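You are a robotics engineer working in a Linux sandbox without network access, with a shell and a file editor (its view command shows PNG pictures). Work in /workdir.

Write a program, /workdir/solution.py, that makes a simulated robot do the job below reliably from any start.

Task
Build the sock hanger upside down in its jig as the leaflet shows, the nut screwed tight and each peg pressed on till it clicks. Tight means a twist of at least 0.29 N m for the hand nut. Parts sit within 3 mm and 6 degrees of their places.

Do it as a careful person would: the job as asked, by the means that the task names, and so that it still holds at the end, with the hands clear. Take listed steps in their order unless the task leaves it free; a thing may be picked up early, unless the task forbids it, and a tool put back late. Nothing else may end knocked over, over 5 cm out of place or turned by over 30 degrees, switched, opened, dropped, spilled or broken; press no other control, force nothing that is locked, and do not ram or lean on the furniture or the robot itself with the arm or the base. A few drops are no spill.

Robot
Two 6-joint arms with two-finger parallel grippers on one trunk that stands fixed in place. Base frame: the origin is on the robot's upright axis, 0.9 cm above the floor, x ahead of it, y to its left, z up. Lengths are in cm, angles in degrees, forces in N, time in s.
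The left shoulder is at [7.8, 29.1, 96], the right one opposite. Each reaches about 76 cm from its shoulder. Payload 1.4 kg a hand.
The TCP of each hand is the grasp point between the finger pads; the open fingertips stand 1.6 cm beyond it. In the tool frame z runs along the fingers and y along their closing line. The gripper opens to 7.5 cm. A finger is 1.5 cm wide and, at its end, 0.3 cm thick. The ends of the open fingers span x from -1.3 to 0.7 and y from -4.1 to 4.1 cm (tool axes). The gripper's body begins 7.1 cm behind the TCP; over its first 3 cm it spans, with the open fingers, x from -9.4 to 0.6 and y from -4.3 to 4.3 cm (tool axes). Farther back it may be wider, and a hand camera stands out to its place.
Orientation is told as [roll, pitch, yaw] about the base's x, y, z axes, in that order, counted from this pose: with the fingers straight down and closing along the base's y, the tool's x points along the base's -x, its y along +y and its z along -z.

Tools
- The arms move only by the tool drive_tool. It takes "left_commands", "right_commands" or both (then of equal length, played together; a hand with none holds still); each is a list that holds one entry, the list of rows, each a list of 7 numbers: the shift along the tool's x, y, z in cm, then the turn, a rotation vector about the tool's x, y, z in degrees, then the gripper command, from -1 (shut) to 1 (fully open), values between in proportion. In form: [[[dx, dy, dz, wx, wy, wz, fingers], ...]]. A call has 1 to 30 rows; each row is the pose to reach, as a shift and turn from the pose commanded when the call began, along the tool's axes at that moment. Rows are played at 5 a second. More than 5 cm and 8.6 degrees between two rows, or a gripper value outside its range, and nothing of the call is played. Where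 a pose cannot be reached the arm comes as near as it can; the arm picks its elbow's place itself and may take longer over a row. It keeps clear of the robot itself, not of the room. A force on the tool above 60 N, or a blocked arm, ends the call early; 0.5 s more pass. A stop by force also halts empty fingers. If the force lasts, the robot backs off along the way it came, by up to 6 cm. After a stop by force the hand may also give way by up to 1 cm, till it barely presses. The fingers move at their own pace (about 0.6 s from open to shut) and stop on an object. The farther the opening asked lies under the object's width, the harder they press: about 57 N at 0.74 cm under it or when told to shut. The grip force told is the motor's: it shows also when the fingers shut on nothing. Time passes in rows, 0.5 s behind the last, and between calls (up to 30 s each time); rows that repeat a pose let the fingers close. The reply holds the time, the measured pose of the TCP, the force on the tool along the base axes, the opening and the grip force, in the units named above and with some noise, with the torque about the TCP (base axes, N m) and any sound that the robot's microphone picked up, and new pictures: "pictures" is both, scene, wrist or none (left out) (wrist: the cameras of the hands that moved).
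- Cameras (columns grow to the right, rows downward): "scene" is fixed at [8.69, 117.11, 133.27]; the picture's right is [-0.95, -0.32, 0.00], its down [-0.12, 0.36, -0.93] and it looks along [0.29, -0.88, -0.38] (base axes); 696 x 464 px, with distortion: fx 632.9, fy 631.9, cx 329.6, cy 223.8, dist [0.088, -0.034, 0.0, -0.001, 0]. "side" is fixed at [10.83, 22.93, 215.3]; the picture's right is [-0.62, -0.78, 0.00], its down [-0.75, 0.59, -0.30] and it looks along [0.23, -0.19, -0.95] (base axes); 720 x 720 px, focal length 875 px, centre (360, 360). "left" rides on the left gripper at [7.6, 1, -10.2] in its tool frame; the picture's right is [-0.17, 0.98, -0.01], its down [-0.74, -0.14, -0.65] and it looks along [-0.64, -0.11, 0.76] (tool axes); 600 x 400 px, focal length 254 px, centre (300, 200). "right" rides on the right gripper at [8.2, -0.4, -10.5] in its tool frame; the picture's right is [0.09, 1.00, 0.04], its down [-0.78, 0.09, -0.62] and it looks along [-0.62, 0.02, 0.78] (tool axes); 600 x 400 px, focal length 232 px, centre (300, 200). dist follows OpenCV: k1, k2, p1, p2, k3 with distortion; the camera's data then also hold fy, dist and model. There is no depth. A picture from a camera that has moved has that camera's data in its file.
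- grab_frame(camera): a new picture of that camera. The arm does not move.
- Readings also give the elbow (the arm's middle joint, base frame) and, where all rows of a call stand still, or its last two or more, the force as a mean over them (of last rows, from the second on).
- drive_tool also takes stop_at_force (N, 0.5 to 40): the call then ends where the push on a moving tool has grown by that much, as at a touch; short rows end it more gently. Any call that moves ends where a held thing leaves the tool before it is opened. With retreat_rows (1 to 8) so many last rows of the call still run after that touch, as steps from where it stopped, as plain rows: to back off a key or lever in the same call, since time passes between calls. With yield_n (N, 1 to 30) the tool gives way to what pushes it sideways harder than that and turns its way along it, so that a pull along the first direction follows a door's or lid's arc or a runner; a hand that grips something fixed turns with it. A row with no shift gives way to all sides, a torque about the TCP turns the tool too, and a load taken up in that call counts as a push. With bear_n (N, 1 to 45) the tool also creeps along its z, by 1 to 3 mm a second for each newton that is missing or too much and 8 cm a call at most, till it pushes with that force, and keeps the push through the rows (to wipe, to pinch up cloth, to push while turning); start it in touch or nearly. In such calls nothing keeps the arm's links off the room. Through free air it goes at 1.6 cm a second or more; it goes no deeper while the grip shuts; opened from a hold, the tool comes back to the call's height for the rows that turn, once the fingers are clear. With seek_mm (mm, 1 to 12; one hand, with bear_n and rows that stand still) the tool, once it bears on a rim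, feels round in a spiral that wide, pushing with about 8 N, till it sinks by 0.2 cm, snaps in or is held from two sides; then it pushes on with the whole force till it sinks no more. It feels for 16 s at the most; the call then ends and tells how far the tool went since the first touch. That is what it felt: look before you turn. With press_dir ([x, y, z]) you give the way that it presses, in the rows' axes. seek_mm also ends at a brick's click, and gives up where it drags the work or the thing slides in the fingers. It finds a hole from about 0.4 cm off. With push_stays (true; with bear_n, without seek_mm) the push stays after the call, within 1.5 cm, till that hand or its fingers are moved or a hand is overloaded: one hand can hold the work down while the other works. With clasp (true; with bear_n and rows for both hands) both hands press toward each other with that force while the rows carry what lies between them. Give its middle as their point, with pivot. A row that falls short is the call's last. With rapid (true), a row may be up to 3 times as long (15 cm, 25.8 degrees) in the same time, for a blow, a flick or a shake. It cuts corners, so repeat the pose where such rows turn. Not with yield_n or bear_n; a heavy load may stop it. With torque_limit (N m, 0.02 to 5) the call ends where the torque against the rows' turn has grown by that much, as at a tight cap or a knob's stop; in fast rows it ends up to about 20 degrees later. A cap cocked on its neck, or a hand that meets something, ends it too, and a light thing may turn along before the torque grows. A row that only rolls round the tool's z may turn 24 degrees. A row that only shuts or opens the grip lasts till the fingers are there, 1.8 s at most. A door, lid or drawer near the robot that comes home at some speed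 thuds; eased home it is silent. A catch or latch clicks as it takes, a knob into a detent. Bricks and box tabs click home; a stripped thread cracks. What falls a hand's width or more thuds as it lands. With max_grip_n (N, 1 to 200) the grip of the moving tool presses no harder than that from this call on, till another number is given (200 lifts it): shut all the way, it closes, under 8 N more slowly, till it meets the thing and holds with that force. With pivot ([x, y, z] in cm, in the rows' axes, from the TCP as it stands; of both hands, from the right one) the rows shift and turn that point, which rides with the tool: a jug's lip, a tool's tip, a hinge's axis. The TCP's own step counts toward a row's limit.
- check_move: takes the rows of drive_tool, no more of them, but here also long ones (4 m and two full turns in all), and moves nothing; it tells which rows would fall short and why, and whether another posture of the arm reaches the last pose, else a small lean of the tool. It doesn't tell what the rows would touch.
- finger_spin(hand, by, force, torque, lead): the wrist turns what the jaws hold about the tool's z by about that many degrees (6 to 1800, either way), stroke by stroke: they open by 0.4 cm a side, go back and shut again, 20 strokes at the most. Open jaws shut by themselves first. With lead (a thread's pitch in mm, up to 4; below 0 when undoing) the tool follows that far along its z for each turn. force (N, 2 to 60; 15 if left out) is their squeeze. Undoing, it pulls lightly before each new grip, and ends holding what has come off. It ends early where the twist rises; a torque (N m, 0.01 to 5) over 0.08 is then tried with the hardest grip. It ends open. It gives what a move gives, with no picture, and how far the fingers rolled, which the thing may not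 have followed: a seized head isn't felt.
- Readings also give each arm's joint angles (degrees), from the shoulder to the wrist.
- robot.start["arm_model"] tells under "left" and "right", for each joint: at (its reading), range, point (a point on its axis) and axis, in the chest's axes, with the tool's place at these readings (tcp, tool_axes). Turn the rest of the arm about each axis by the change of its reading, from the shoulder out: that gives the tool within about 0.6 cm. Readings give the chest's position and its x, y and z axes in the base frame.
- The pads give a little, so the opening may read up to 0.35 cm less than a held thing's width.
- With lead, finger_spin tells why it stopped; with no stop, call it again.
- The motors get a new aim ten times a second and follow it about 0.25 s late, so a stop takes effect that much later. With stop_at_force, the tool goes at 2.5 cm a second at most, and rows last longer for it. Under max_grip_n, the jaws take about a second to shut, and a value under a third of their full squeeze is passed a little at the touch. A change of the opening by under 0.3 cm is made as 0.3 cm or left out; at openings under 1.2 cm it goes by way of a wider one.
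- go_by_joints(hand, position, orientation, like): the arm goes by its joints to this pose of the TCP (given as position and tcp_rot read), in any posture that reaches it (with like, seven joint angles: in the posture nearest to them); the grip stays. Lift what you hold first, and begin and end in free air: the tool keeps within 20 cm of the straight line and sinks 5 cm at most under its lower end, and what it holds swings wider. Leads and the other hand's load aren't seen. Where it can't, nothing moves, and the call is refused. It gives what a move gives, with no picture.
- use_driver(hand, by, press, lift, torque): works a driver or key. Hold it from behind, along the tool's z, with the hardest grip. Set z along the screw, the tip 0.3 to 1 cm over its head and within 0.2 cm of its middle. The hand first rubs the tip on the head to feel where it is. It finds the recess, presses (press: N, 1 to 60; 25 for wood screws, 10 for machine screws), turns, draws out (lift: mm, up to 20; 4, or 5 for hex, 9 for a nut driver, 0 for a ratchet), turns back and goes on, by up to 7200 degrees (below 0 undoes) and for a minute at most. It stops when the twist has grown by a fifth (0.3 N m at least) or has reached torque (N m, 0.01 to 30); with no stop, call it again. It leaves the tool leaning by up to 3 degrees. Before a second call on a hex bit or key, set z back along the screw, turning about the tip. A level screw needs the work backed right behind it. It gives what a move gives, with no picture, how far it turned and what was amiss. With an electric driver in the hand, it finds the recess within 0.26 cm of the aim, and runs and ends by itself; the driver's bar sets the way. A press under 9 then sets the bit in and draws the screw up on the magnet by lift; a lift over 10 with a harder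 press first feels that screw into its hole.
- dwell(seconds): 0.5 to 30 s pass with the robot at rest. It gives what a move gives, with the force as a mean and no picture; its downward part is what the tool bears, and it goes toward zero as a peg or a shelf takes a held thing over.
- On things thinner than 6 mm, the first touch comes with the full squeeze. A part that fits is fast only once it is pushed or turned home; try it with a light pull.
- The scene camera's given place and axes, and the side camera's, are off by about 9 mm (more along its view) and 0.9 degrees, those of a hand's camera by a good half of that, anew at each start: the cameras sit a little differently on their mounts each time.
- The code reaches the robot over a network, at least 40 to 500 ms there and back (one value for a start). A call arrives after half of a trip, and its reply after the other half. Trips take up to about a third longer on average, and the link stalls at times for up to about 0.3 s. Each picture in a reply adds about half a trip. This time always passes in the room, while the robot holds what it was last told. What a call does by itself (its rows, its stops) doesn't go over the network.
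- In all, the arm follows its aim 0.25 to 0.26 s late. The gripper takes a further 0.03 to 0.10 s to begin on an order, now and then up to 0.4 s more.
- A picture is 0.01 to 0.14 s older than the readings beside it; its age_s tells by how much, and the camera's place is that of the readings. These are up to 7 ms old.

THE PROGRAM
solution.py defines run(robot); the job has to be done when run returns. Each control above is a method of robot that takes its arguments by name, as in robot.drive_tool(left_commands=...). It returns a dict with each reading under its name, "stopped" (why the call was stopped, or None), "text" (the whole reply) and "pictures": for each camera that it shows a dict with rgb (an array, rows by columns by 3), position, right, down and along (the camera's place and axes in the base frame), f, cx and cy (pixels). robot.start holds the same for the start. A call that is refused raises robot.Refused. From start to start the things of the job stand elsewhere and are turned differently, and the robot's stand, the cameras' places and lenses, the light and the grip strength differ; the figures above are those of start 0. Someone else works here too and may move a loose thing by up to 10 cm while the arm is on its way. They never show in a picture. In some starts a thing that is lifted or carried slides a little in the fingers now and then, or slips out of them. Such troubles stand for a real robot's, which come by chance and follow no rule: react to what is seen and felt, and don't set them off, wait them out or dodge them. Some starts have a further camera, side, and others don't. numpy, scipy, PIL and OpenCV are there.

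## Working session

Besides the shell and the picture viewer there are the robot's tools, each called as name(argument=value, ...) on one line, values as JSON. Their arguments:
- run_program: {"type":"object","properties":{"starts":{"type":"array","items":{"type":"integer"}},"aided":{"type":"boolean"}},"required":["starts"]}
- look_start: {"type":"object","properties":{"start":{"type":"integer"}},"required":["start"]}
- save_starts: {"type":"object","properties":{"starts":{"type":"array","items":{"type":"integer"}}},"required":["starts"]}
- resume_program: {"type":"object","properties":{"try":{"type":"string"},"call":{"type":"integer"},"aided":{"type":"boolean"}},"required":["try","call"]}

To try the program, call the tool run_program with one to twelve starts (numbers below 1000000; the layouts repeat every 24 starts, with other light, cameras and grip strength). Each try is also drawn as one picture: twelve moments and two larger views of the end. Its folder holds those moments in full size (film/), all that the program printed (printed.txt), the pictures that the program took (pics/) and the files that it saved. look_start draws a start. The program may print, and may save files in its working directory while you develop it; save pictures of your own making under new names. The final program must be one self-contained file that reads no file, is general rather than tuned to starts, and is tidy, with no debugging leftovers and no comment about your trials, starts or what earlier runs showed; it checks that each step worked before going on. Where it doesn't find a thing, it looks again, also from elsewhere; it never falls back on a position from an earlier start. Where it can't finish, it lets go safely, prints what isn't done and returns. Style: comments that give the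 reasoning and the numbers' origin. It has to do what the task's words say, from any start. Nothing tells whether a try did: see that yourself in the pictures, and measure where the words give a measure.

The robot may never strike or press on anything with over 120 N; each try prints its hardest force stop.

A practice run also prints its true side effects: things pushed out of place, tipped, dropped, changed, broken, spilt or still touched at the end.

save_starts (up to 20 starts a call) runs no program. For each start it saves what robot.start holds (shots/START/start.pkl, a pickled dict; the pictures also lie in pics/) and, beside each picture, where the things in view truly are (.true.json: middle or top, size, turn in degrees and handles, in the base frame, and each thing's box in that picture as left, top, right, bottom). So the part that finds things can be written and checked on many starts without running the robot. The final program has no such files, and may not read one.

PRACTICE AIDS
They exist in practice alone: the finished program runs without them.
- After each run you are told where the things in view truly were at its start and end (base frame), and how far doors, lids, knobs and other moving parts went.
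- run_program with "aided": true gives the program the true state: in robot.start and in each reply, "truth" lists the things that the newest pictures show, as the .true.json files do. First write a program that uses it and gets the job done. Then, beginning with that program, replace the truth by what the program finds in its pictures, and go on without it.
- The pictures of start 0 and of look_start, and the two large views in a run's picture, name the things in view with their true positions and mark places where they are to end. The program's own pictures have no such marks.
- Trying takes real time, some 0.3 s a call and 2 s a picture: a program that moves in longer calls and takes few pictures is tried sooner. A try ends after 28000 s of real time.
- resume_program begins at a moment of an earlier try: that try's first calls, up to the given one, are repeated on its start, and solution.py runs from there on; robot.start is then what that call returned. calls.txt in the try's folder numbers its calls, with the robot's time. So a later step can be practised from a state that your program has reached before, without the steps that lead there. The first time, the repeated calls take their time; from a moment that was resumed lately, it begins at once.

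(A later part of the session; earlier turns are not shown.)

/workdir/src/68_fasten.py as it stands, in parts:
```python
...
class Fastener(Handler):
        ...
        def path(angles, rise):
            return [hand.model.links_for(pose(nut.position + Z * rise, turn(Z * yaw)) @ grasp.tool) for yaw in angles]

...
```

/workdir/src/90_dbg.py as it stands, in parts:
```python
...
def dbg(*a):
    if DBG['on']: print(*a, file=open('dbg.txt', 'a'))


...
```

View /workdir/pics/m.png

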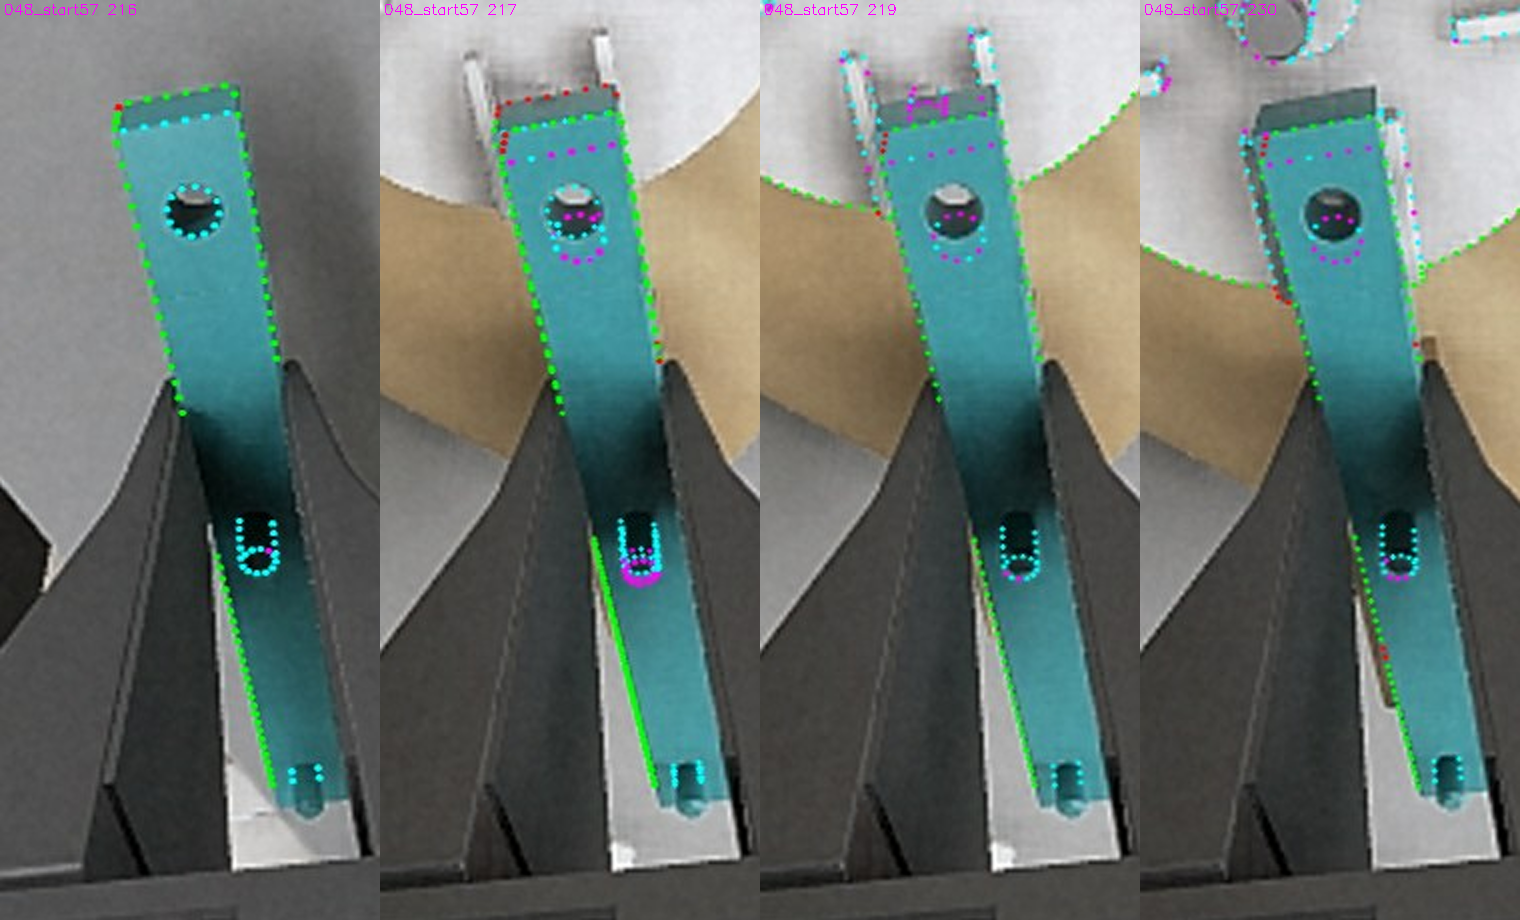

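```bash
cd /workdir && ls dev | tr '\n' ' '; echo; cat dev/ck.py; cat src/90_dbg.py; ls runs/048_start57 | tr '\n' ' '; ls runs/048_start57/pics | head -5; ls runs | wc -l; df -h /workdir | tail -1
```

```text
alltruth.pkl base0.py base1.py blk.py brief.py build.py callof.sh ck.py dims.json dims.py dims_it.py exp1.py exp1_run.py exp2.py exp3.py exp4.py exp5.py exp6.py exp7.py exp8.py exp_truth.py explore1.py finger_ba.py fitcal.py leads.py lib.py mont.py offline.py ortho.py pegs.py plans.sh plot.py ready.py resume.py resume2.py run1.py showlog.py span.sh story.sh sub.py t_brute.py t_find.py t_fingers.py t_plan.py t_stick.py t_touch.py unpick.py v.py 
import sys,glob; sys.path.insert(0,'/workdir/dev')
G={'__name__':'<run_path>'}; exec(compile(''.join(open(f).read() for f in sorted(glob.glob('/workdir/src/*.py'))),'solution.py','exec'),G); globals().update({k:v for k,v in G.items() if k!='__name__'})
DBG['on']=False
def draw_fit(im, fit, k, org=(0, 0)):
    if not hasattr(fit, 'dbg'): return
    pixels, normals, misses, left, found, trust, hits = fit.dbg
    if len(pixels) != len(fit.border): return
    for p, n, m, l, h, b in zip(pixels, normals, misses, left, hits, fit.border):
        q = (p + n * (m - l) + .5 - org) * k - .5
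        cv2.circle(im, (int(q[0] * 8), int(q[1] * 8)), 6 if k < 2.5 else 9, ((0, 255, 0) if b else (255, 255, 0)) if h else ((0, 0, 255) if b else (255, 0, 255)), -1, cv2.LINE_AA, 3)


def crop_fit(fit, size=400, more=()):
    pic = fit.picture
    px = fit.dbg[0] if hasattr(fit, 'dbg') else pic.project(fit.thing.position[None])[0]
    c = (px.min(0) + px.max(0)) / 2; r = max((px.max(0) - px.min(0)).max() / 2 + 8, 25)
    k = size / (2 * r); org = c - r + .5
    M = np.array([[k, 0, (.5 - org[0]) * k - .5], [0, k, (.5 - org[1]) * k - .5]])
    im = cv2.warpAffine(np.clip(pic.rgb[..., ::-1], 0, 255).astype(np.uint8), M, (size, size), flags=cv2.INTER_CUBIC)
    for f in (fit, *more): draw_fit(im, f, k, org)
    return im




import os, pickle, time, sys
np.set_printoptions(precision=2, suppress=True, linewidth=250, legacy="1.25")
DBG = dict(calls=-2, pic=None, n=0, im=None, on=True, truth=None, clock=0., setbacks=0, most=14)


def dbg(*a):
    if DBG['on']: print(*a, file=open('dbg.txt', 'a'))


def log_call(hand, r):
    DBG['calls'] += 1; DBG['truth'] = r.get('truth'); DBG['clock'] = r['clock']
    ex = [l for l in r['text'].split('\n') if l.strip() and not l.startswith(('left_', 'right_', 'chest', 'clock', 'left joints allow', 'right joints allow', 'pictures', 'picture'))]
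    f = sys._getframe(2); names = []
    while f and len(names) < 4: names.append(f.f_code.co_name); f = f.f_back
    if hasattr(hand, 'aim'):
        dbg('   .', 't%.1f' % r['clock'], hand.side[0], '<'.join(n for n in names if n not in ('play', 'follow')), hand.model.pose[:3, 3], 'lag', (hand.aim - hand.model.joints).round(1), 'F', r[hand.side + '_force'], 'gap', hand.gap, r['stopped'] or '', ex or '')


def flush_pic():
    if DBG['im'] is not None:
        os.makedirs('v', exist_ok=True); cv2.imwrite('v/%03d.jpg' % DBG['n'], DBG['im'], [cv2.IMWRITE_JPEG_QUALITY, 88])


def log_fit(hand, picture, fit):
    if not DBG['on']: return
    if DBG['pic'] is not picture:
        flush_pic(); DBG['pic'] = picture; DBG['n'] += 1
        DBG['im'] = cv2.resize(np.clip(picture.rgb[..., ::-1], 0, 255).astype(np.uint8), None, fx=2, fy=2, interpolation=cv2.INTER_CUBIC)
    if fit is not None and fit.outline > 15:
        draw_fit(DBG['im'], fit, 2)
        dbg('      v%d' % DBG['n'], fit.thing.kind, fit.thing.material, 'sup %.2f out %.0f shown %.2f sur %.1f' % (fit.support, fit.outline, fit.shown, fit.surprise), fit.change)


NAMES = dict(arm='hanger arm', disc='clamp disc', nut='hand nut', peg='swivel peg', hub='hanger hub', board='pin board')
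MIDS = dict(arm=1.02, disc=0.41, nut=1.27, peg=2.68, hub=-1.63, board=0.8)


def truth_of(thing, scale, frame=None):
    if not DBG['truth'] or thing.kind not in NAMES: return ''
    frame = thing.pose if frame is None else frame
    c = apply(frame, Z * MIDS[thing.kind] * scale)
    L = [t for t in DBG['truth'] if t['name'] == NAMES[thing.kind]]
    if not L: return ''
    t = min(L, key=lambda t: norm(t['centre'] - c))
    return 'TRUE-est %s tilt %s/%.0f yaw %s/%.0f foot %s' % (t['centre'] - c, t['tilt'], angle_between(frame[:3, 2], Z), t['yaw'], heading(frame[:3, 0]), t['foot_top_z'])


def log_lead(hand, went, step):
    if DBG['on']: print(hand.side, *np.concatenate([hand.model.joints, hand.aim - hand.model.joints, went, step]).round(2), file=open('lead.txt', 'a'))


def checkpoint(W, name, *more):
    rb = W.hands[0].robot
    if not DBG['on']: return
    for h in W.hands: h.robot = None
    tr, W.troubles = W.troubles, None
    import types
    m = sys.modules.setdefault(Thing.__module__, types.ModuleType(Thing.__module__))
    for k, v in globals().items():
        if isinstance(v, type) and v.__module__ == Thing.__module__: setattr(m, k, v)
    pickle.dump((W, *more), open(name + '.pkl', 'wb')); dbg("SAVED", name, "clock", DBG["clock"])
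    for h in W.hands: h.robot = rb
    W.troubles = tr


def restore(robot, path):
    import types
    m = sys.modules.setdefault(Thing.__module__, types.ModuleType(Thing.__module__))
    for k, v in globals().items():
        if isinstance(v, type) and v.__module__ == Thing.__module__: setattr(m, k, v)
    W, *more = pickle.load(open(path, 'rb'))
    for h in W.hands: h.robot = robot; h.__dict__.setdefault('heard_snap', False)
    if not W.seats: W.mark_ground()
    W.troubles = (Setback, robot.Refused) if robot else (Setback,); W.planner = Raker(W); W.__dict__.setdefault('ready', set()); W.__dict__.setdefault('strokes_left', 50)
    for m, seats in W.seats.items():
        for s in seats: s.__dict__.setdefault('fast', bool(s.part) and m in ('teal', 'orange')); s.__dict__.setdefault('tried', False)
    return (W, *more)


calls.txt dark0.5.pkl dark1.0.pkl dbg.txt film film.png lead.txt orange1.0.pkl pics printed.txt solution.py stock.pkl teal1.0.pkl teal2.0.pkl teal3.0.pkl teal4.0.pkl v yellow1.0.pkl yellow2.0.pkl yellow3.0.pkl 000_left.json
000_left.png
000_right.json
000_right.png
000_scene.json
128
/dev/vda        252G   14G   68G  17% /
```

```bash
cd /workdir && cat src/35_estimator.py; sed -n 1,90p src/50_cell.py
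```

```text
# ---------------------------------------------------------------------------
# The estimator: one Kalman filter over the errors of both arms and their
# cameras, the kit's size, and the pose of every thing. Each picture improves
# all of them, so the arms calibrate themselves while they work.
# ---------------------------------------------------------------------------

class ArmModel:
    """Where an arm's tool and camera truly are, given its motors' readings."""

    MOUNT, CAMERA, JOINTS, STRAY = slice(0, 6), slice(6, 12), slice(12, 34), slice(28, 34)
    # Standard deviations, after the robot's description and a calibration of its arms.
    DEVIATIONS = np.array([0.4, 0.4, 0.4, 0.6, 0.6, 0.3,  # the mount's shift and tilt
                           0.5, 0.5, 0.5, 0.45, 0.45, 0.45,  # the camera's shift and turn on its bracket
                           0.7, 0.7, 0.7, 2.8, 2.8, 2.8,  # the joints' zeros
                           0.3, 0.3, 0.4, 0.3,  # the sag of shoulder, elbow and two wrist joints
                           0.07, 0.04, 0.04, 0.07, 0.07, 0.07,  # the gears' play, apart from its usual size
                           0.11, 0.07, 0.07, 0.14, 0.15, 0.13])  # what strays anew with each move
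    USUAL_PLAY = np.array([0.15, 0.03, 0.03, 0.06, 0.12, 0.08])

    def __init__(self, side, camera_on_tool, slot):
        self.side, self.bracket, self.slot = side, camera_on_tool, slot
        self.errors = np.concatenate([np.zeros(22), self.USUAL_PLAY, np.zeros(6)])
        self.joints = np.zeros(6)
        self.lag = np.zeros(6)  # at which end of its play each gear stands, -1 to 1
        self.refresh()

    @staticmethod
    def terms(joints, lag, stray=np.ones(6)):
        """How the joints' errors add to their angles. Links sag by how far they stand out from the upright."""
        _, shoulder, elbow, pitch, swivel, _ = joints * RAD
        hand = shoulder + elbow + pitch
        sag = np.diag([0, math.sin(shoulder), math.cos(shoulder + elbow), math.tanh(2.5 * math.cos(hand)),
                       math.tanh(3 * math.sin(hand) * math.sin(swivel)), 0])
        return np.hstack([np.eye(6), sag[:, 1:5], -np.diag(lag), np.diag(stray)])

    def refresh(self):
        shift, spin = self.errors[self.MOUNT].reshape(2, 3)
        self.mount = nudged(pose(MOUNT[self.side]), shift, spin) @ pose(-MOUNT[self.side])
        self.links = self.joints + self.terms(self.joints, self.lag) @ self.errors[self.JOINTS]
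        self.pose = self.mount @ chain(self.side, self.links)[0]
        self.camera_on_tool = nudged(self.bracket, *self.errors[self.CAMERA].reshape(2, 3))
        self.camera = self.pose @ self.camera_on_tool

    def links_for(self, tools):
        """The true joint angles that put the tool at a pose."""
        return solve_joints(self.side, inverse(self.mount) @ tools)

    def joints_for(self, links):
        """The motor angles that take the joints from where they are to these true angles."""
        step = links - self.links
        lag = np.where(np.abs(step) > 0.05, np.sign(step), self.lag)
        return links - self.terms(links, lag, np.exp(-np.abs(step) / 3)) @ self.errors[self.JOINTS]


def doubt(shift, spin, axes=np.eye(3)):
    """The covariance of a pose, from standard deviations along and about some axes."""
    root = np.kron(np.eye(2), axes) * np.concatenate([shift * np.ones(3), spin * np.ones(3)])
    return root @ root.T


def carried(point, pivot):
    """Shift and turn at point that follow from a shift and a turn at pivot."""
    out = np.eye(6)
    out[:3, 3:] = -cross_matrix(point - pivot) * RAD
    return out


class Estimator:
    def __init__(self):
        self.scale = 1.0
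        self.covariance = np.array([[0.04**2]])  # sizes differ "by some percent"
        self.arms, self.things, self.spare_slots = [], [], []

    def grow(self, deviations):
        first = len(self.covariance)
        self.covariance = np.pad(self.covariance, (0, len(deviations)))
        slot = np.arange(first, first + len(deviations))
        self.covariance[slot, slot] = np.square(deviations)
        return slot

    def add_arm(self, side, camera_on_tool):
        self.arms.append(ArmModel(side, camera_on_tool, self.grow(ArmModel.DEVIATIONS)))
        return self.arms[-1]

    def arm_moved(self, arm, joints):
        """New readings: the stray errors are forgotten by how far the joints went or turned back."""
        step = joints - arm.joints
        lag = np.clip(arm.lag + step / 0.17, -1, 1)
        kept = np.exp(-np.abs(step) / 3 - np.abs(lag - arm.lag) / 4 - np.abs(step).max() / 20)
        slot = arm.slot[arm.STRAY]
        self.covariance[slot, :] *= kept[:, None]
        self.covariance[:, slot] *= kept
        self.covariance[slot, slot] += (1 - kept**2) * arm.DEVIATIONS[arm.STRAY]**2
        arm.errors[arm.STRAY] *= kept
        # No model is exact, so a little of all else is forgotten too.
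        self.covariance[arm.slot, arm.slot] += (1 - kept.min()) * (0.01 * arm.DEVIATIONS)**2
        self.covariance[0, 0] += (1 - kept.min()) * 0.0003**2
        arm.joints, arm.lag = joints, lag
        arm.refresh()

    def put(self, thing, covariance, on=None):
        """Enter a thing anew, with this doubt of its pose on top of the doubt of what it rests on."""
        if thing not in self.things:
            thing.slot = self.spare_slots.pop() if self.spare_slots else self.grow(np.zeros(6))
            self.things.append(thing)
        self.covariance[thing.slot, :] = self.covariance[:, thing.slot] = 0
        if on is not None:
            link = np.zeros((6, len(self.covariance)))
            link[:, on.slot] = carried(thing.position, on.position)
            link[:3, 0] = (thing.position - on.position) / self.scale * (1 if thing.mounted else Z)
            shared = link @ self.covariance
            self.covariance[thing.slot, :], self.covariance[:, thing.slot] = shared, shared.T
            self.covariance[np.ix_(thing.slot, thing.slot)] = shared @ link.T
        self.loosen(thing, covariance)

    def loosen(self, thing, covariance):
        self.covariance[np.ix_(thing.slot, thing.slot)] += covariance

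    def loosen_together(self, things, pivot, covariance):
        slots = np.concatenate([thing.slot for thing in things])
        link = np.vstack([carried(thing.position, pivot) for thing in things])
        self.covariance[np.ix_(slots, slots)] += link @ covariance @ link.T

    def forget(self, thing):
        self.things.remove(thing)
        self.spare_slots.append(thing.slot)
        thing.slot = None

    def link(self, arm, thing):
        """How the errors of the state show as a thing's shift, turn and size before an arm's camera."""
        out = np.zeros((7, len(self.covariance)))
        at, tool = thing.position, np.kron(np.eye(2), arm.pose[:3, :3])
        out[6, 0] = thing.scales
        out[:6, arm.slot[arm.CAMERA]] = -carried(at, arm.camera[:3, 3]) @ tool
        if thing.slot is not None:
            out[:6, thing.slot] = np.eye(6) if thing.holder is None else np.kron(np.eye(2), thing.holder.pose[:3, :3])
        for model, sign in ((arm, -1), (thing.holder, 1)):
            if model is not None:
                by_joint = jacobian(model.side, model.joints, at) @ model.terms(model.joints, model.lag)
                out[:6, model.slot[model.MOUNT]] += sign * carried(at, MOUNT[model.side])
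                out[:6, model.slot[model.JOINTS]] += sign * by_joint
        return out

    def fit(self, arm, picture, thing, others, slack=np.zeros((6, 6)), guess=()):
        """Fit a thing without believing the result yet; slack widens the search, guess shifts its start."""
        picture.pose = arm.camera
        link = self.link(arm, thing)
        prior = link @ self.covariance @ link.T + np.pad(slack, (0, 1))
        eye, sizes = picture.pose[:3, 3], {True: self.scale, False: 1.0}
        middle = apply(thing.pose, thing.shape.middle * sizes[thing.scales]) - eye
        near = []
        for other in others:
            offset = apply(other.pose, other.shape.middle * sizes[other.scales]) - eye
            foot = middle * np.clip(offset @ middle / (middle @ middle), 0, 1)
            if other is not thing and norm(offset - foot) < 1.1 * (other.shape.radius + thing.shape.radius) + 1:
                near.append(other)
        return Fit(picture, thing, self.scale, prior, near, thing.tints.get(arm.side), guess)

    def believe(self, arm, fit, scatter):
        """The Kalman update with a fit's evidence, in information form; scatter weakens the evidence."""
        thing, link = fit.thing, self.link(arm, fit.thing)
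        shared = self.covariance @ link.T
        gain = shared @ np.linalg.inv(scatter * np.eye(7) + fit.information @ link @ shared)
        change = gain @ fit.pull
        self.covariance -= gain @ fit.information @ shared.T
        self.covariance = (self.covariance + self.covariance.T) / 2
        self.scale += change[0]
        for model in self.arms:
            model.errors += change[model.slot]
            model.refresh()
        for other in self.things:
            other.frame = nudged(other.frame, change[other.slot[:3]], change[other.slot[3:]])
        fit.picture.pose = arm.camera
        if thing.material in COLOURS and len(fit.inside) > 10:
            hue, saturation, _ = hsv(fit.picture.sample(fit.inside[None]))
            usual = COLOURS[thing.material][0]
            seen = np.array([usual + np.median(angle_gap(hue, usual)), np.median(saturation)])
            thing.tints[arm.side] = 0.7 * thing.tints.get(arm.side, seen) + 0.3 * seen


# ---------------------------------------------------------------------------
# The workplace: what stands where, keeping that up to date, and moving in it
# ---------------------------------------------------------------------------

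CLASH = 100.0  # costs from here on mean too little room


def crowding(room):
    """The cost of passing a thing with this share of the wanted room."""
    return CLASH * (1.4 - room) if room < 0.4 else max(0.0, 1 / room**2 - 0.25)


class Workplace:
    def __init__(self, robot):
        self.estimator = Estimator()
        self.things = self.estimator.things
        self.hands = [Hand(robot, side, self.estimator) for side in ("left", "right")]
        self.shelf = Thing("shelf", SHELF, "dark", pose(), scales=False)
        self.jig = self.hub = None

    @property
    def scale(self):
        return self.estimator.scale

    @property
    def table(self):
        return self.jig.position[2]

    def middle(self, thing):
        return apply(thing.pose, thing.shape.middle * self.scale)

    def cloud(self, part):
        return apply(part.pose, CLOUDS[part.kind] * self.scale)

    def grounded(self, hand, tools):
        """Poses of a tool, raised or lowered till its load, or else a finger, touches the table."""
        points = np.vstack([apply(hand.held.frame, CLOUDS[hand.held.kind] * self.scale), *hand.fingers.shape.corners])
        tools = tools.copy()
        tools[..., 2, 3] = self.table - (tools[..., 2, :3] @ points.T).min(-1)
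        return tools

    def other(self, hand):
        return self.hands[hand is self.hands[0]]

    def screens(self):
        """All that can hide a thing from a camera."""
        return self.things + [self.shelf] + [piece for hand in self.hands for piece in (hand.fingers, hand.palm)]

    def fit(self, hand, picture, thing, slack=np.zeros((6, 6)), guess=()):
        fit = self.estimator.fit(hand.model, picture, thing, self.screens(), slack, guess)
        log_fit(hand, picture, fit)  #DBG
        return fit

    def track(self, hand, picture, thing, scatter=3, support=0.6):
        """Fit a known thing and believe the fit if it is sound; tells whether it was."""
        fit = self.fit(hand, picture, thing)
        sound = fit.support > support and fit.outline > (50 if fit.shown > 0.2 else 140) and fit.surprise < 6
        if sound:
            self.estimator.believe(hand.model, fit, scatter)
        return sound

    def look(self, hand, things):
        picture = hand.picture()
        return [self.track(hand, picture, thing) for thing in things]

    def calibrate(self, hand):
        """Find a camera's place on its bracket from the fingers, seen wide open and nearly shut."""
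        picture = hand.picture()
        fits = [self.fit(hand, picture, hand.fingers, guess=picture.pose[:3, 2] * depth) for depth in np.arange(-1.5, 1.6, 0.5)]
        best = max(fits, key=lambda fit: fit.support)
        if best.support > 0.6:  # weak evidence first: it only brings the guess near enough for the filter to be linear
            self.estimator.believe(hand.model, best, 30)
        self.track(hand, picture, hand.fingers)
        hand.grip(2.0, picture=True)
        self.look(hand, [hand.fingers])

    def cost_at(self, hand, links, gap, obstacles, load=None, margin=0.0):
        """How tight a posture is among the obstacles; load is a part and its pose in the tool."""
        tool, points, room = hand.points(links, gap)
        if load is not None:
            cloud = apply(tool @ load[1], CLOUDS[load[0].kind] * self.scale)
            points, room = np.vstack([points, cloud]), np.append(room, np.full(len(cloud), 0.4))
        cost = crowding(((points[:, 2] - self.table - margin) / room).min())
        for thing in obstacles:
            size = self.scale if thing.scales else 1.0
            extra = margin + {"leaflet": 1.5, "shelf": 2.3, "berth": 10.0}.get(thing.kind, 0.0)  # these are known less well
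            local = apply(inverse(thing.pose), points) / size
            near = norm(local - thing.shape.middle) < thing.shape.radius + 2 * room + extra
            if near.any():
                gaps = thing.shape.distances(local[near], 4 + extra) * size - extra
```

```bash
cd /workdir && ls runs/048_start57/pics | sed -n '100,104p'; cat runs/048_start57/pics/$(ls runs/048_start57/pics | grep json | sed -n '60p'); echo; sed -n '150,156p' runs/048_start57/calls.txt | cut -c1-200; cat src/40_hand.py
```

```text
1040_right.png
1045_right.json
1045_right.png
1049_right.json
1049_right.png
{"position": [38.2, 9.89, 96.83], "right": [-0.4301, -0.8963, 0.1078], "down": [-0.7971, 0.321, -0.5115], "along": [0.4239, -0.306, -0.8525], "f": 240.8, "cx": 300.0, "cy": 200.0, "age_s": 0.021}
150 325.3 s drive_tool
151 326.6 s drive_tool
152 327.8 s drive_tool
153 329.3 s drive_tool
154 331.5 s drive_tool
155 334.6 s drive_tool
156 336.0 s drive_tool
# ---------------------------------------------------------------------------
# A hand: its motion, its readings and the room that it takes up
# ---------------------------------------------------------------------------

class Setback(Exception):
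    """A step did not work; the job looks again and tries anew."""


class Mishap(Exception):
    """Something has gone wrong that the robot can't put right."""


def tool_reading(reply, side):
    axes = Rotation.from_euler("xyz", reply[side + "_tcp_rot"], degrees=True).as_matrix()
    return pose(reply[side + "_position"], axes @ DOWN)


def finger_points():
    """Points on the +y finger, each with the room it wants: little at the tip, which the camera guides."""
    out = []
    for z in (1.58, 1.15, 0.6, 0.0, -0.6, -1.3, -2.2, -3.1, -4.0, -5.3, -6.3):
        far = np.interp(z, (-5.3, -4.0, -1.06, 1.58), (-9.4, -5.6, -2.93, -0.7))
        inner, outer = (np.interp(z, (-5.0, -1.06, 1.58), ys) for ys in ((0.33, 0.07, 0.0), (2.4, 0.75, 0.28)))
        room = np.interp(z, (-5.3, 0.0, 1.58), (0.7, 0.3, 0.22))
        out += [(x, y, z, room) for x in np.linspace(far, 0.55, 3 if z > 1 else 5 if z > -1 else 8) for y in (inner, outer)]
    return np.array(out)


def body_points(camera):
    """The same for the gripper's body, its motor and plug, and the camera on its rod; round parts count as balls."""
    palm = [(x, y, z, 0.8) for x in np.linspace(-9.4, 0.6, 8) for y in np.linspace(-4.3, 4.3, 7) for z in (-7.1, -9.3)]
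    motor = [(x, y, z, 1.0) for z in range(-20, -9, 2) for x, y, _ in circle(3.0, 0, -4.4, sides=10)]
    plug = [(-9.4, y, z, 0.8) for y in (-1.5, 0, 1.5) for z in (-10.7, -12)]
    middle = camera[:3, 3] - camera[:3, 2]
    cube = [(*(middle + camera[:3, :3] @ corner), 1.2) for corner in itertools.product((-1.2, 0, 1.2), repeat=3)]
    rod = [(x, middle[1], middle[2], 1.8) for x in np.linspace(0, middle[0], 6)]
    return np.array(palm + motor + plug + cube + rod)


class Hand:
    OPEN = 7.5
    # Measured on the robot: a joint trails its command by about this much before friction lets it
    # move, downward and upward, and this is its stiffness in N cm per degree.
    LEAD = np.array([[-0.4, -1.8, -1.2, -1.4, -1.0, -0.95], [0.35, 1.35, 0.95, 1.2, 1.05, 0.9]])
    STIFFNESS = np.array([80, 80, 80, 10, 10, 10]) * 100 * RAD
    PULSE_GAIN = np.array([0.25, 0.5, 0.5, 0.38, 0.28, 0.38])  # the share of a one-row pulse, beyond the lead, that it follows
    PULSE_SCATTER = np.array([0.09, 0.25, 0.25, 0.14, 0.08, 0.1])
    FINGER_POINTS = finger_points()
    SWIVEL_MOTOR = np.vstack([circle(3.1, out, sides=12) for out in np.linspace(3, 8.5, 5)])  # along the fifth joint's axis

    def __init__(self, robot, side, estimator):
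        self.robot, self.side, self.estimator = robot, side, estimator
        view = robot.start["pictures"][side]
        u, _, v = np.linalg.svd(np.transpose([view["right"], view["down"], view["along"]]))
        self.model = estimator.add_arm(side, inverse(tool_reading(robot.start, side)) @ pose(view["position"], u @ v))
        self.gains = white_balance(view["rgb"])
        self.fingers = Thing("fingers", fingers_at(self.OPEN), "dark", pose(), self.model, False)
        self.palm = Thing("palm", PALM, "dark", pose(), self.model, False)
        self.body = body_points(self.model.bracket)
        self.park = np.array([60 if side == "left" else -60, -12, 14, 80, 0, 0.0])  # folded, out to its side
        self.berth = Thing("berth", PALM, "dark", chain(side, self.park)[0], scales=False)
        self.friction, self.opening = self.LEAD.copy(), self.OPEN
        self.held = self.source = None  # the part in its fingers, and where that lay
        self.strayed = self.heard_snap = False
        self.threshold = 1.2 * self.LEAD  # the pulse that just moves a joint
        self.read(robot.start)
        self.aim = self.model.joints.copy()

    @property
    def parked(self):
        return np.abs(self.model.links - self.park).max() < 8

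    @property
    def load(self):
        return self.held and (self.held, self.held.frame)

    @property
    def lead(self):
        return self.lead_at(self.model.joints)

    def lead_at(self, joints):
        """The shoulder's friction grows with its load, that is, with how far out the wrist stands."""
        reach = max(norm((chain(self.side, joints)[1][4] - MOUNT[self.side])[:2]), 22)
        return self.friction + np.outer((-0.042, 0.027), np.eye(6)[1]) * (reach - 40)

    def learn(self, moved, share):
        """Correct the leads by how far the joints trail that have just moved up (1) or down (-1), unless one is held back."""
        excess = (self.aim - self.model.joints - self.lead) * (moved == [[-1], [1]])
        if (excess * moved).max() < 1.0:
            self.friction = np.clip(self.friction + share * np.clip(excess, -0.7, 0.7), self.LEAD - 0.6, self.LEAD + 0.6)

    def read(self, reply):
        self.reply, self.gap = reply, reply[self.side + "_finger_gap"]
        self.heard_snap |= "snap" in reply["text"]
        self.estimator.arm_moved(self.model, solve_joints(self.side, tool_reading(reply, self.side)))
        self.fingers.shape = fingers_at(self.gap)
        log_call(self, reply)  #DBG

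    def points(self, links, gap):
        """The tool's pose at these joint angles, points on the hand and forearm, and the room each wants."""
        tool, pivots, axes = chain(self.side, links)
        finger = self.FINGER_POINTS + (0, gap / 2, 0, 0)
        local = np.vstack([finger, finger * (1, -1, 1, 1), self.body])
        forearm = (np.linspace(pivots[2], pivots[3], 5)[:, None] + 4 * np.vstack([np.eye(3), -np.eye(3)])).reshape(-1, 3)
        skin = np.vstack([forearm, pivots[4] + self.SWIVEL_MOTOR @ (axes[3], np.cross(axes[4], axes[3]), axes[4])])
        points = apply(self.model.mount, np.vstack([apply(tool, local[:, :3]), skin]))
        return self.model.mount @ tool, points, np.append(local[:, 3], np.full(len(skin), 1.5))

    def play(self, aims, opening=None, picture=False, pace=1.0, **options):
        """Command a series of motor angles, in rows short enough for the robot."""
        self.opening = self.opening if opening is None else min(opening, self.OPEN)
        steps = []
        for last, aim in zip([self.aim, *aims], aims):
            for count in itertools.count(1):
                between = np.linspace(last, aim, count + 1)
                tools = [chain(self.side, joints)[0] for joints in between]
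                moves = [inverse(a) @ b for a, b in zip(tools, tools[1:])]
                if all(norm(m[:3, 3]) < 4.7 * pace and np.trace(m) > 2 + 2 * math.cos(7.8 * pace * RAD) for m in moves):
                    break
            steps += zip(between[1:], tools[1:])
        while steps:
            start, rows = inverse(chain(self.side, self.aim)[0]), []
            while steps and len(rows) < 30 and (not rows or norm(rows[-1][3:6]) < 100):
                self.aim, tool = steps.pop(0)
                move = start @ tool
                rows.append([float(value) for value in (*move[:3, 3], *turn_of(move[:3, :3]), 2 * self.opening / self.OPEN - 1)])
            if picture and not steps:
                options["pictures"] = "wrist"
            self.read(self.robot.drive_tool(**{self.side + "_commands": [rows]}, **options))
            if self.reply["stopped"] or "out of reach" in self.reply["text"]:
                self.aim, self.strayed = self.model.joints.copy(), True
                raise Setback(f"the {self.side} arm stopped: {self.reply['stopped'] or 'out of reach'}")

    def resync(self):
        """After a stop the commanded pose is unknown; an absolute move to where the hand is makes it known."""
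        if self.strayed:
            self.aim, self.strayed = self.model.joints.copy(), False
            with contextlib.suppress(self.robot.Refused):
                self.read(self.robot.go_by_joints(hand=self.side, position=self.reply[self.side + "_position"],
                                                  orientation=self.reply[self.side + "_tcp_rot"]))

    def follow(self, path, share=1.0, free=True, **options):
        """Take the joints along a path of true angles, leading each by what its friction holds back."""
        before = last = self.model.joints
        lead, aims = self.aim - before, []
        for links in path:
            joints = self.model.joints_for(links)
            step = joints - last
            # A joint that is to rest gets half its lead, so that the motors' noise doesn't shift it.
            lead, former = np.where(np.abs(step) > 0.05, share * np.where(step < 0, *self.lead_at(joints)), lead / 2), lead
            if not aims or np.abs(lead - former).max() > 1.5:
                aims.append(last + 0.8 * lead)
            aims.append(joints + lead)
            last = joints
        aims = list(np.clip(aims, JOINT_MIN, JOINT_MAX))
        final = np.abs(aims[-1] - aims[-2]).max()
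        if final > 3:  # slow down at the end, or the arm would coast past
            aims.insert(-1, aims[-1] + (aims[-2] - aims[-1]) / final)
        self.play(aims, **options)
        went = self.model.joints - before
        log_lead(self, went, step)  #DBG
        if free:  # or else what the hand touches has held the joints back too
            self.learn(np.sign(step) * (np.minimum(went * np.sign(step), np.abs(step)) > 0.25), 0.15)

    def move(self, tool, **options):
        """Move the tool straight to a pose."""
        start = self.model.pose
        shift, spin = tool[:3, 3] - start[:3, 3], turn_of(tool[:3, :3] @ start[:3, :3].T)
        count = int(max(norm(shift) / 2.5, norm(spin) / 7)) + 1
        self.follow([self.model.links_for(nudged(start, shift * k / count, spin * k / count))
                     for k in range(1, count + 1)], **options)

    def settle(self, tool, within, tries=4):
        """Correct by the readings till the fingertips are where the pose puts them; height counts half."""
        weights = np.diag([1, 1, 0.5])
        for _ in range(tries):
            at = apply(self.model.pose, Z)
            miss = weights @ (apply(tool, Z) - at)
            if norm(miss) < within:
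                break
            if norm(miss) > 0.7:
                self.move(tool, share=0.9)
            else:
                self.pulse(self.small_step(weights @ jacobian(self.side, self.model.links, at)[:3], miss))

    def small_step(self, effects, miss):
        """A step of the joints that makes up for a miss. Each joint that moves adds scatter, so few are used."""
        options = []
        for used in map(list, itertools.chain(*(itertools.combinations(range(6), n + 1) for n in range(len(miss))))):
            wanted = np.zeros(6)
            wanted[used] = np.linalg.lstsq(np.vstack([effects[:, used], 0.02 * np.eye(len(used))]), np.pad(miss, (0, len(used))), rcond=None)[0]
            scatter = (self.PULSE_SCATTER * ramp(np.abs(wanted), 0.02, 0.06) + 0.3 * np.abs(wanted)) * norm(effects.T)
            options.append((norm(np.hstack([scatter, 2 * (miss - effects @ wanted), 0.05 * wanted])), wanted))
        wanted = min(options, key=lambda option: option[0])[1]
        return wanted / max(1, norm(wanted))

    def pulse(self, wanted):
        """Make small steps by a short pulse, which the joints follow only in part: that is finer than a steady command."""
        before, way = self.model.joints, ((wanted > 0).astype(int), np.arange(6))
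        share = ramp(np.abs(wanted), 0.02, 0.06)
        self.play([before + share * self.threshold[way] + wanted / self.PULSE_GAIN, before + wanted + self.lead.mean(0)])
        short = wanted - (self.model.joints - before)
        self.threshold[way] += share * np.clip(0.4 * short / self.PULSE_GAIN, -0.3, 0.3)
        self.threshold = self.LEAD * np.clip(self.threshold / self.LEAD, 0.6, 2.4)
        dbg('     pulse want', wanted, 'got', self.model.joints - before)  #DBG

    def jog(self, step):
        """Turn one joint a little; friction holds the others just where they are."""
        self.play([self.model.joints + step + np.select([step < 0, step > 0], self.lead, self.lead.mean(0))])

    def lift(self, at, rise):
        """Raise a point a little, by the shoulder alone."""
        self.jog(np.eye(6)[1] * rise / jacobian(self.side, self.model.links, at)[2, 1])
        self.learn(-np.eye(6)[1], 0.5)

    def line_up(self, point, target, within):
        """Bring a point of the tool to where the shoulder alone will let it down on the target."""
        for count in range(10):
            at = apply(self.model.pose, point)
            rates = jacobian(self.side, self.model.links, at)[:3]
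            landing = np.eye(3)[:2] - np.outer(rates[:2, 1] / rates[2, 1], Z)
            miss = landing @ (target - at)
            dbg('     line', -miss, 'air %.2f' % (at - target)[2])  #DBG
            wanted = self.small_step(landing @ rates, miss)
            air = (at - target)[2] + min(rates[2] @ wanted, 0)
            if air < 0.1:
                self.lift(at, 0.3 - air)
            elif norm(miss) > within + 0.003 * count:
                self.pulse(wanted)
            else:
                break

    def shaken(self, aim, strength):
        """Rows that shake the wrist about a command: that frees its friction, so a part can centre itself."""
        return [aim + strength * self.LEAD[1] * (0, 0, 0, pitch, swivel, pitch) for pitch, swivel in
                ((1, 0), (-1, 1), (1, -1), (-1, 1), (0, -1), (0, 0))]

    def land(self, point, target):
        """Let a point of the tool down by the shoulder, till it bears on the target or has dropped past it."""
        at = apply(self.model.pose, point)
        middle = self.model.joints + self.lead.mean(0)
        down = np.eye(6)[1] * (self.lead[1, 1] + ((target - at)[2] - 0.7) / jacobian(self.side, self.model.links, at)[2, 1])
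        # The wrist leans against the landing, but by less than would move it in the air.
        brace = np.clip(self.push_offset(at, -Z * 2), 0.6 * self.lead[0], 0.6 * self.lead[1]) * (0, 0, 0, 1, 1, 1)
        self.play([middle + 0.5 * down, middle + down, middle + down + brace])
        for _ in range(3):  # where friction has held the shoulder back, go on for as long as the point sinks
            height = apply(self.model.pose, point)[2]
            if height > target[2] + 0.12:
                self.play([self.aim + 0.45 * np.eye(6)[1]])
            if apply(self.model.pose, point)[2] > height - 0.05 and height < target[2] + 0.6:
                break

    def sink(self, point, force, depth, strength, rub=0):
        """Push a point of the tool straight down with a light force, shaking the wrist.

        With rub, it first rubs along the closing line with that force, and twists by as many degrees, while the push grows.
        """
        joints, tool, at = self.model.joints, self.model.pose, apply(self.model.pose, point)
        step = self.model.links_for(nudged(tool, -Z * depth)) - self.model.links
        lead = np.where(step < 0, *self.lead) * ramp(np.abs(step), 0, 0.2) * (0, 1, 1, 0.5, 0, 0)
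        down, across = step + lead + self.push_offset(at, -Z * force), self.push_offset(at, tool[:3, 1] * rub)
        twist = self.model.links_for(pose(at, turn(Z * rub)) @ pose(-at) @ tool) - self.model.links
        rubbing = [joints + down * (0.35 + 0.04 * row) + across * math.sin(1.3 * row) + twist * math.sin(0.8 * row) for row in range(16 * (rub > 0))]
        self.play(rubbing + [joints + down] + self.shaken(joints + down, strength), picture=True)

    def push_offset(self, point, force):
        """How far beyond their angles the joints must be commanded to press with a force at a point."""
        return jacobian(self.side, self.model.links, point)[:3].T @ force / RAD / self.STIFFNESS

    def strongest_push(self, point, force, leans):
        """The offsets that press down with a force, or None if the robot would count the arm as blocked.

        It does once a joint trails by 30 degrees or the tool by 40. A push that leans outward bends the soft wrist less.
        """
        outward, axes = unit((point - MOUNT[self.side]) * (1, 1, 0)), chain(self.side, self.model.links)[2]
        offsets = (self.push_offset(point, force * (outward * math.tan(lean * RAD) - Z)) for lean in leans)
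        return next((offset for offset in offsets if np.abs(offset).max() < 29 and norm(offset @ axes) < 40), None)

    def wring(self, path, limits):
        """Turn clockwise step by step, till the twist (N cm) passes that step's limit or the grip slips; gives the twists.

        Only the wrist's last joint is asked: the others' friction is far greater than the twist.
        """
        twists = np.full(len(path), np.nan)
        with contextlib.suppress(Setback):
            for step, links in enumerate(path):
                self.follow([links], free=not np.any(twists > 15))
                twists[step] = (self.STIFFNESS * (self.aim - self.model.joints - self.LEAD[1]))[5]
                dbg("     twist %.0f" % twists[step])  #DBG
                if twists[step] > limits[step]:
                    break
        self.relax()
        return twists

    def relax(self):
        """Command the joints to where they are, so that they push no more."""
        self.resync()
        with contextlib.suppress(Setback):
            self.play([self.model.joints + self.lead.mean(0)])
        self.resync()

    def rest(self):
        """A stop of the other arm sets this one's command to its readings too; so make it that already."""
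        self.resync()
        if np.abs(self.aim - self.model.joints).max() > 0.3:
            self.play([self.model.joints])

    def grip(self, opening, picture=False):
        self.play([self.aim] * 2, opening, picture)

    def picture(self):
        data = self.reply["pictures"].get(self.side) or self.robot.grab_frame(camera=self.side)["pictures"][self.side]
        picture = Picture(data, self.gains, self.model)
        picture.hidden = picture.mask([self.fingers, self.palm], 1.0, 3)
        return picture
```

```bash
cd /workdir && sed -n 1,95p src/60_plan.py
```

```text
# ---------------------------------------------------------------------------
# Planning. The arms reach far only with the fingers leaning outward, and a
# lying peg has to end upright, so one grip often can't take a part to its
# seat. Then the part is laid on a free spot and gripped anew, by either hand.
# ---------------------------------------------------------------------------

PAD = np.array([(x, 0, z) for z in np.arange(-0.5, 1.6, 0.1) for x in np.arange(0.5, -0.7 + 0.845 * (z - 1.58), -0.1)])
PAD_LENGTH = 2.6  # of a finger, level, as far as it comes down beside a part
SPARE = 1.3  # the fingers open this much wider than a part
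# A lying peg's level frame (x toward its jaws, z up) in its own, where x is the side that is up.
LYING = pose(axes=np.array([Z, -Y, X]).T)
ALL_ROUND = range(0, 360, 15)
# How the fingers may come down askew on a part: turned about the upright, and leaning sideways.
SKEWS = dict.fromkeys(PARTS, list(itertools.product(ALL_ROUND, [0]))) | {
    "arm": list(itertools.product(range(-40, 41, 20), [0])), "peg": list(itertools.product(range(-50, 51, 10), (-15, 0, 15)))}


class Grasp:
    """A tool pose in a part's frame, with the pads' patch between two heights centred on x.

    The pads turn the part till their closing line has only those of the part's axes in it that square names.
    """

    def __init__(self, x, low, high, yaw, tilt, width, cost, final=True, square=(1, 1, 0), frame=np.eye(4)):
        axes = tool_axes(yaw, tilt)
        pad = PAD @ axes.T
        lift = low - pad[:, 2].min() + 0.08
        middle = pad[pad[:, 2] + lift < high].mean(0)
        self.pinch, self.from_pinch = frame @ pose(X * x), pose((-middle[0], -middle[1], lift), axes)
        self.tool = self.pinch @ self.from_pinch
        self.yaw, self.tilt, self.width, self.final, self.square = yaw, tilt, width, final, square
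        self.cost = cost + 0.4 * ((tilt - 10) / 40)**2
        self.label = (x, low, yaw, tilt)  #DBG

    def askew(self, kind, yaw, lean):
        """For fingers that come down askew: the tool's pose, the part's width between them, and the added cost.

        A long part swings round as they shut. Of leaning fingers, the lower one is to stand on the floor.
        """
        span, cost = self.width, 0.0
        if kind in ("arm", "peg") and (yaw or lean):
            span = (span + PAD_LENGTH * math.sin(abs(yaw) * RAD)) / math.cos(yaw * RAD)
            cost = (abs(yaw) / 12)**1.6 * (1 + (kind == "arm")) + abs(lean) / 4 if self.yaw % 180 == 0 else math.inf
        lift = max((span + SPARE + 0.6) / 2 * math.sin(abs(lean) * RAD) - 0.35, 0)
        return self.pinch @ pose(Z * lift, turn(Z * yaw) @ turn(X * lean)) @ self.from_pinch, span, cost


def grasps_for(kind):
    tilts = (-32, -24, -12, 0, 12, 24, 34, 44)
    if kind == "arm":
        body = [Grasp(x, 0.22, ARM_HEIGHT, yaw, tilt, 2 * ARM_HALF_WIDTH, cost + 0.3 * (yaw != 0), abs(x) < 3, Y)
                for x, cost in ((-2.4, 0), (0.6, 0.7), (-4.2, 1.5), (3.6, 1.5)) for yaw in (0, 180) for tilt in tilts]
        return body + [Grasp(ARM_STUDS["yellow"], ARM_HEIGHT + 0.15, ARM_HEIGHT + STUD_HEIGHT, yaw, tilt, 2 * STUD_RADIUS, 6, False)
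                       for yaw in (-120, -90, -60, 60, 90, 120) for tilt in (20, 32, 44)]
    if kind == "peg":
        across = [Grasp(x, low, 0.6, yaw, tilt, 2 * PEG_RADIUS, cost, low < -0.3 and x > 2.5, frame=LYING)
                  for x, low, cost in ((2.85, -0.47, 0), (3.7, -0.42, 1.0), (0.8, -0.55, 2.0), (2.6, 0.15, 6.0))
                  for yaw in (0, 180) for tilt in tilts + (-38, 48)]
        return across + [Grasp(PEG_LENGTH / 2, -0.32, 0.4, yaw + off, tilt, PEG_LENGTH, 3 + abs(off) / 5, False, (1, 1, 1), LYING)
                         for yaw in (90, -90) for off in (0, -15, 15) for tilt in (-20, 0, 20, 34, 44)]
    radius, low, high = {"disc": (DISC_RADIUS, 0.2, DISC_HEIGHT), "nut": (NUT_RADIUS, 0.3, 1.3)}.get(kind, (PEG_RADIUS, 1.5, 4.2))
    return [Grasp(0, low, high, 0, tilt, 2 * radius, 0) for tilt in tilts]


GRASPS = {kind: grasps_for(kind) for kind in PARTS}
# Held by its end so, an arm stands out ahead on the camera's side, and hangs upright from a tool that leans far out.
STICK_GRASPS = [grasp for grasp in GRASPS["arm"] if not grasp.final and grasp.tilt < -20 and inverse(grasp.tool)[0, 3] > 0]


@functools.lru_cache
def approaches(kind):
    """The tool poses, widths and costs of Grasp.askew, as tables by skew and grasp."""
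    table = [[grasp.askew(kind, *skew) for grasp in GRASPS[kind]] for skew in SKEWS[kind]]
    return [np.array([[entry[k] for entry in row] for row in table]) for k in range(3)]


def bearing(part):
    """The frame that a loose part's grasps refer to: its own, but a peg's roll is left out."""
    if part.kind != "peg":
        return part.pose
    along = part.pose[:3, 2]
    level = unit(np.cross(along, Z))
    return pose(part.position, np.array([np.cross(level, along), level, along]).T)


# One carry: a hand grips a part and takes it to the tool pose end: on a seat, on the table if seat is None, and
# nowhere if end is None too. Of the cost of the part's whole way, risk is the share of this first grip.
Leg = collections.namedtuple("Leg", "cost risk hand part grasp skew end seat")


class Seat:
    """A part's place on the thing that carries it."""

    def __init__(self, base, frame):
        self.base, self.frame, self.part = base, frame, None
```

```bash
cd /workdir && cat > dev/holdset.py <<'EOF'
# collect (run, side, kind, material, grasp label, [picture numbers while held, in free air])
import glob,re,os,pickle
out=[]
for run in sorted(glob.glob('/workdir/runs/0[34]*')):
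    if not os.path.exists(run+'/stock.pkl') or not os.path.exists(run+'/calls.txt'): continue
    calls={}
    for l in open(run+'/calls.txt'):
        m=re.match(r'(\d+) ([\d.]+) s',l)
        if m: calls[m[2]]=int(m[1])
    leg=None
    for l in open(run+'/dbg.txt'):
        m=re.match(r'PICK (\w+) (\w+) (\w+) (\(.*?\)) ',l)
        if m: leg=dict(run=run,kind=m[1],material=m[2],side=m[3],label=eval(m[4]),pics=[],shut=False); out.append(leg); continue
        if l.startswith('SETBACK'): leg=None
        m=re.match(r'   \. t([\d.]+) (\w) (\S+)',l)
        if m and leg:
            if 'shut' in m[3]: leg['shut']=True
            if 'let_go' in m[3] or 'land<' in m[3]: leg=None; continue
            n=calls.get(m[1])
            if leg['shut'] and n is not None and os.path.exists(f"{run}/pics/{n:03d}_{leg['side']}.png"): leg['pics'].append(n)
out=[o for o in out if len(o['pics'])>=2]
pickle.dump(out,open('/workdir/dev/holdset.pkl','wb'))
import collections; print(collections.Counter(o['kind'] for o in out), len({o['run'] for o in out}), out[-1])
EOF
python dev/holdset.py
```

```text
Counter({'peg': 203, 'arm': 161, 'disc': 31, 'nut': 18}) 56 {'run': '/workdir/runs/048_start58', 'kind': 'peg', 'material': 'red', 'side': 'right', 'label': (2.85, -0.47, 0, 0), 'pics': [936, 939, 940, 944, 945, 949], 'shut': True}
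```

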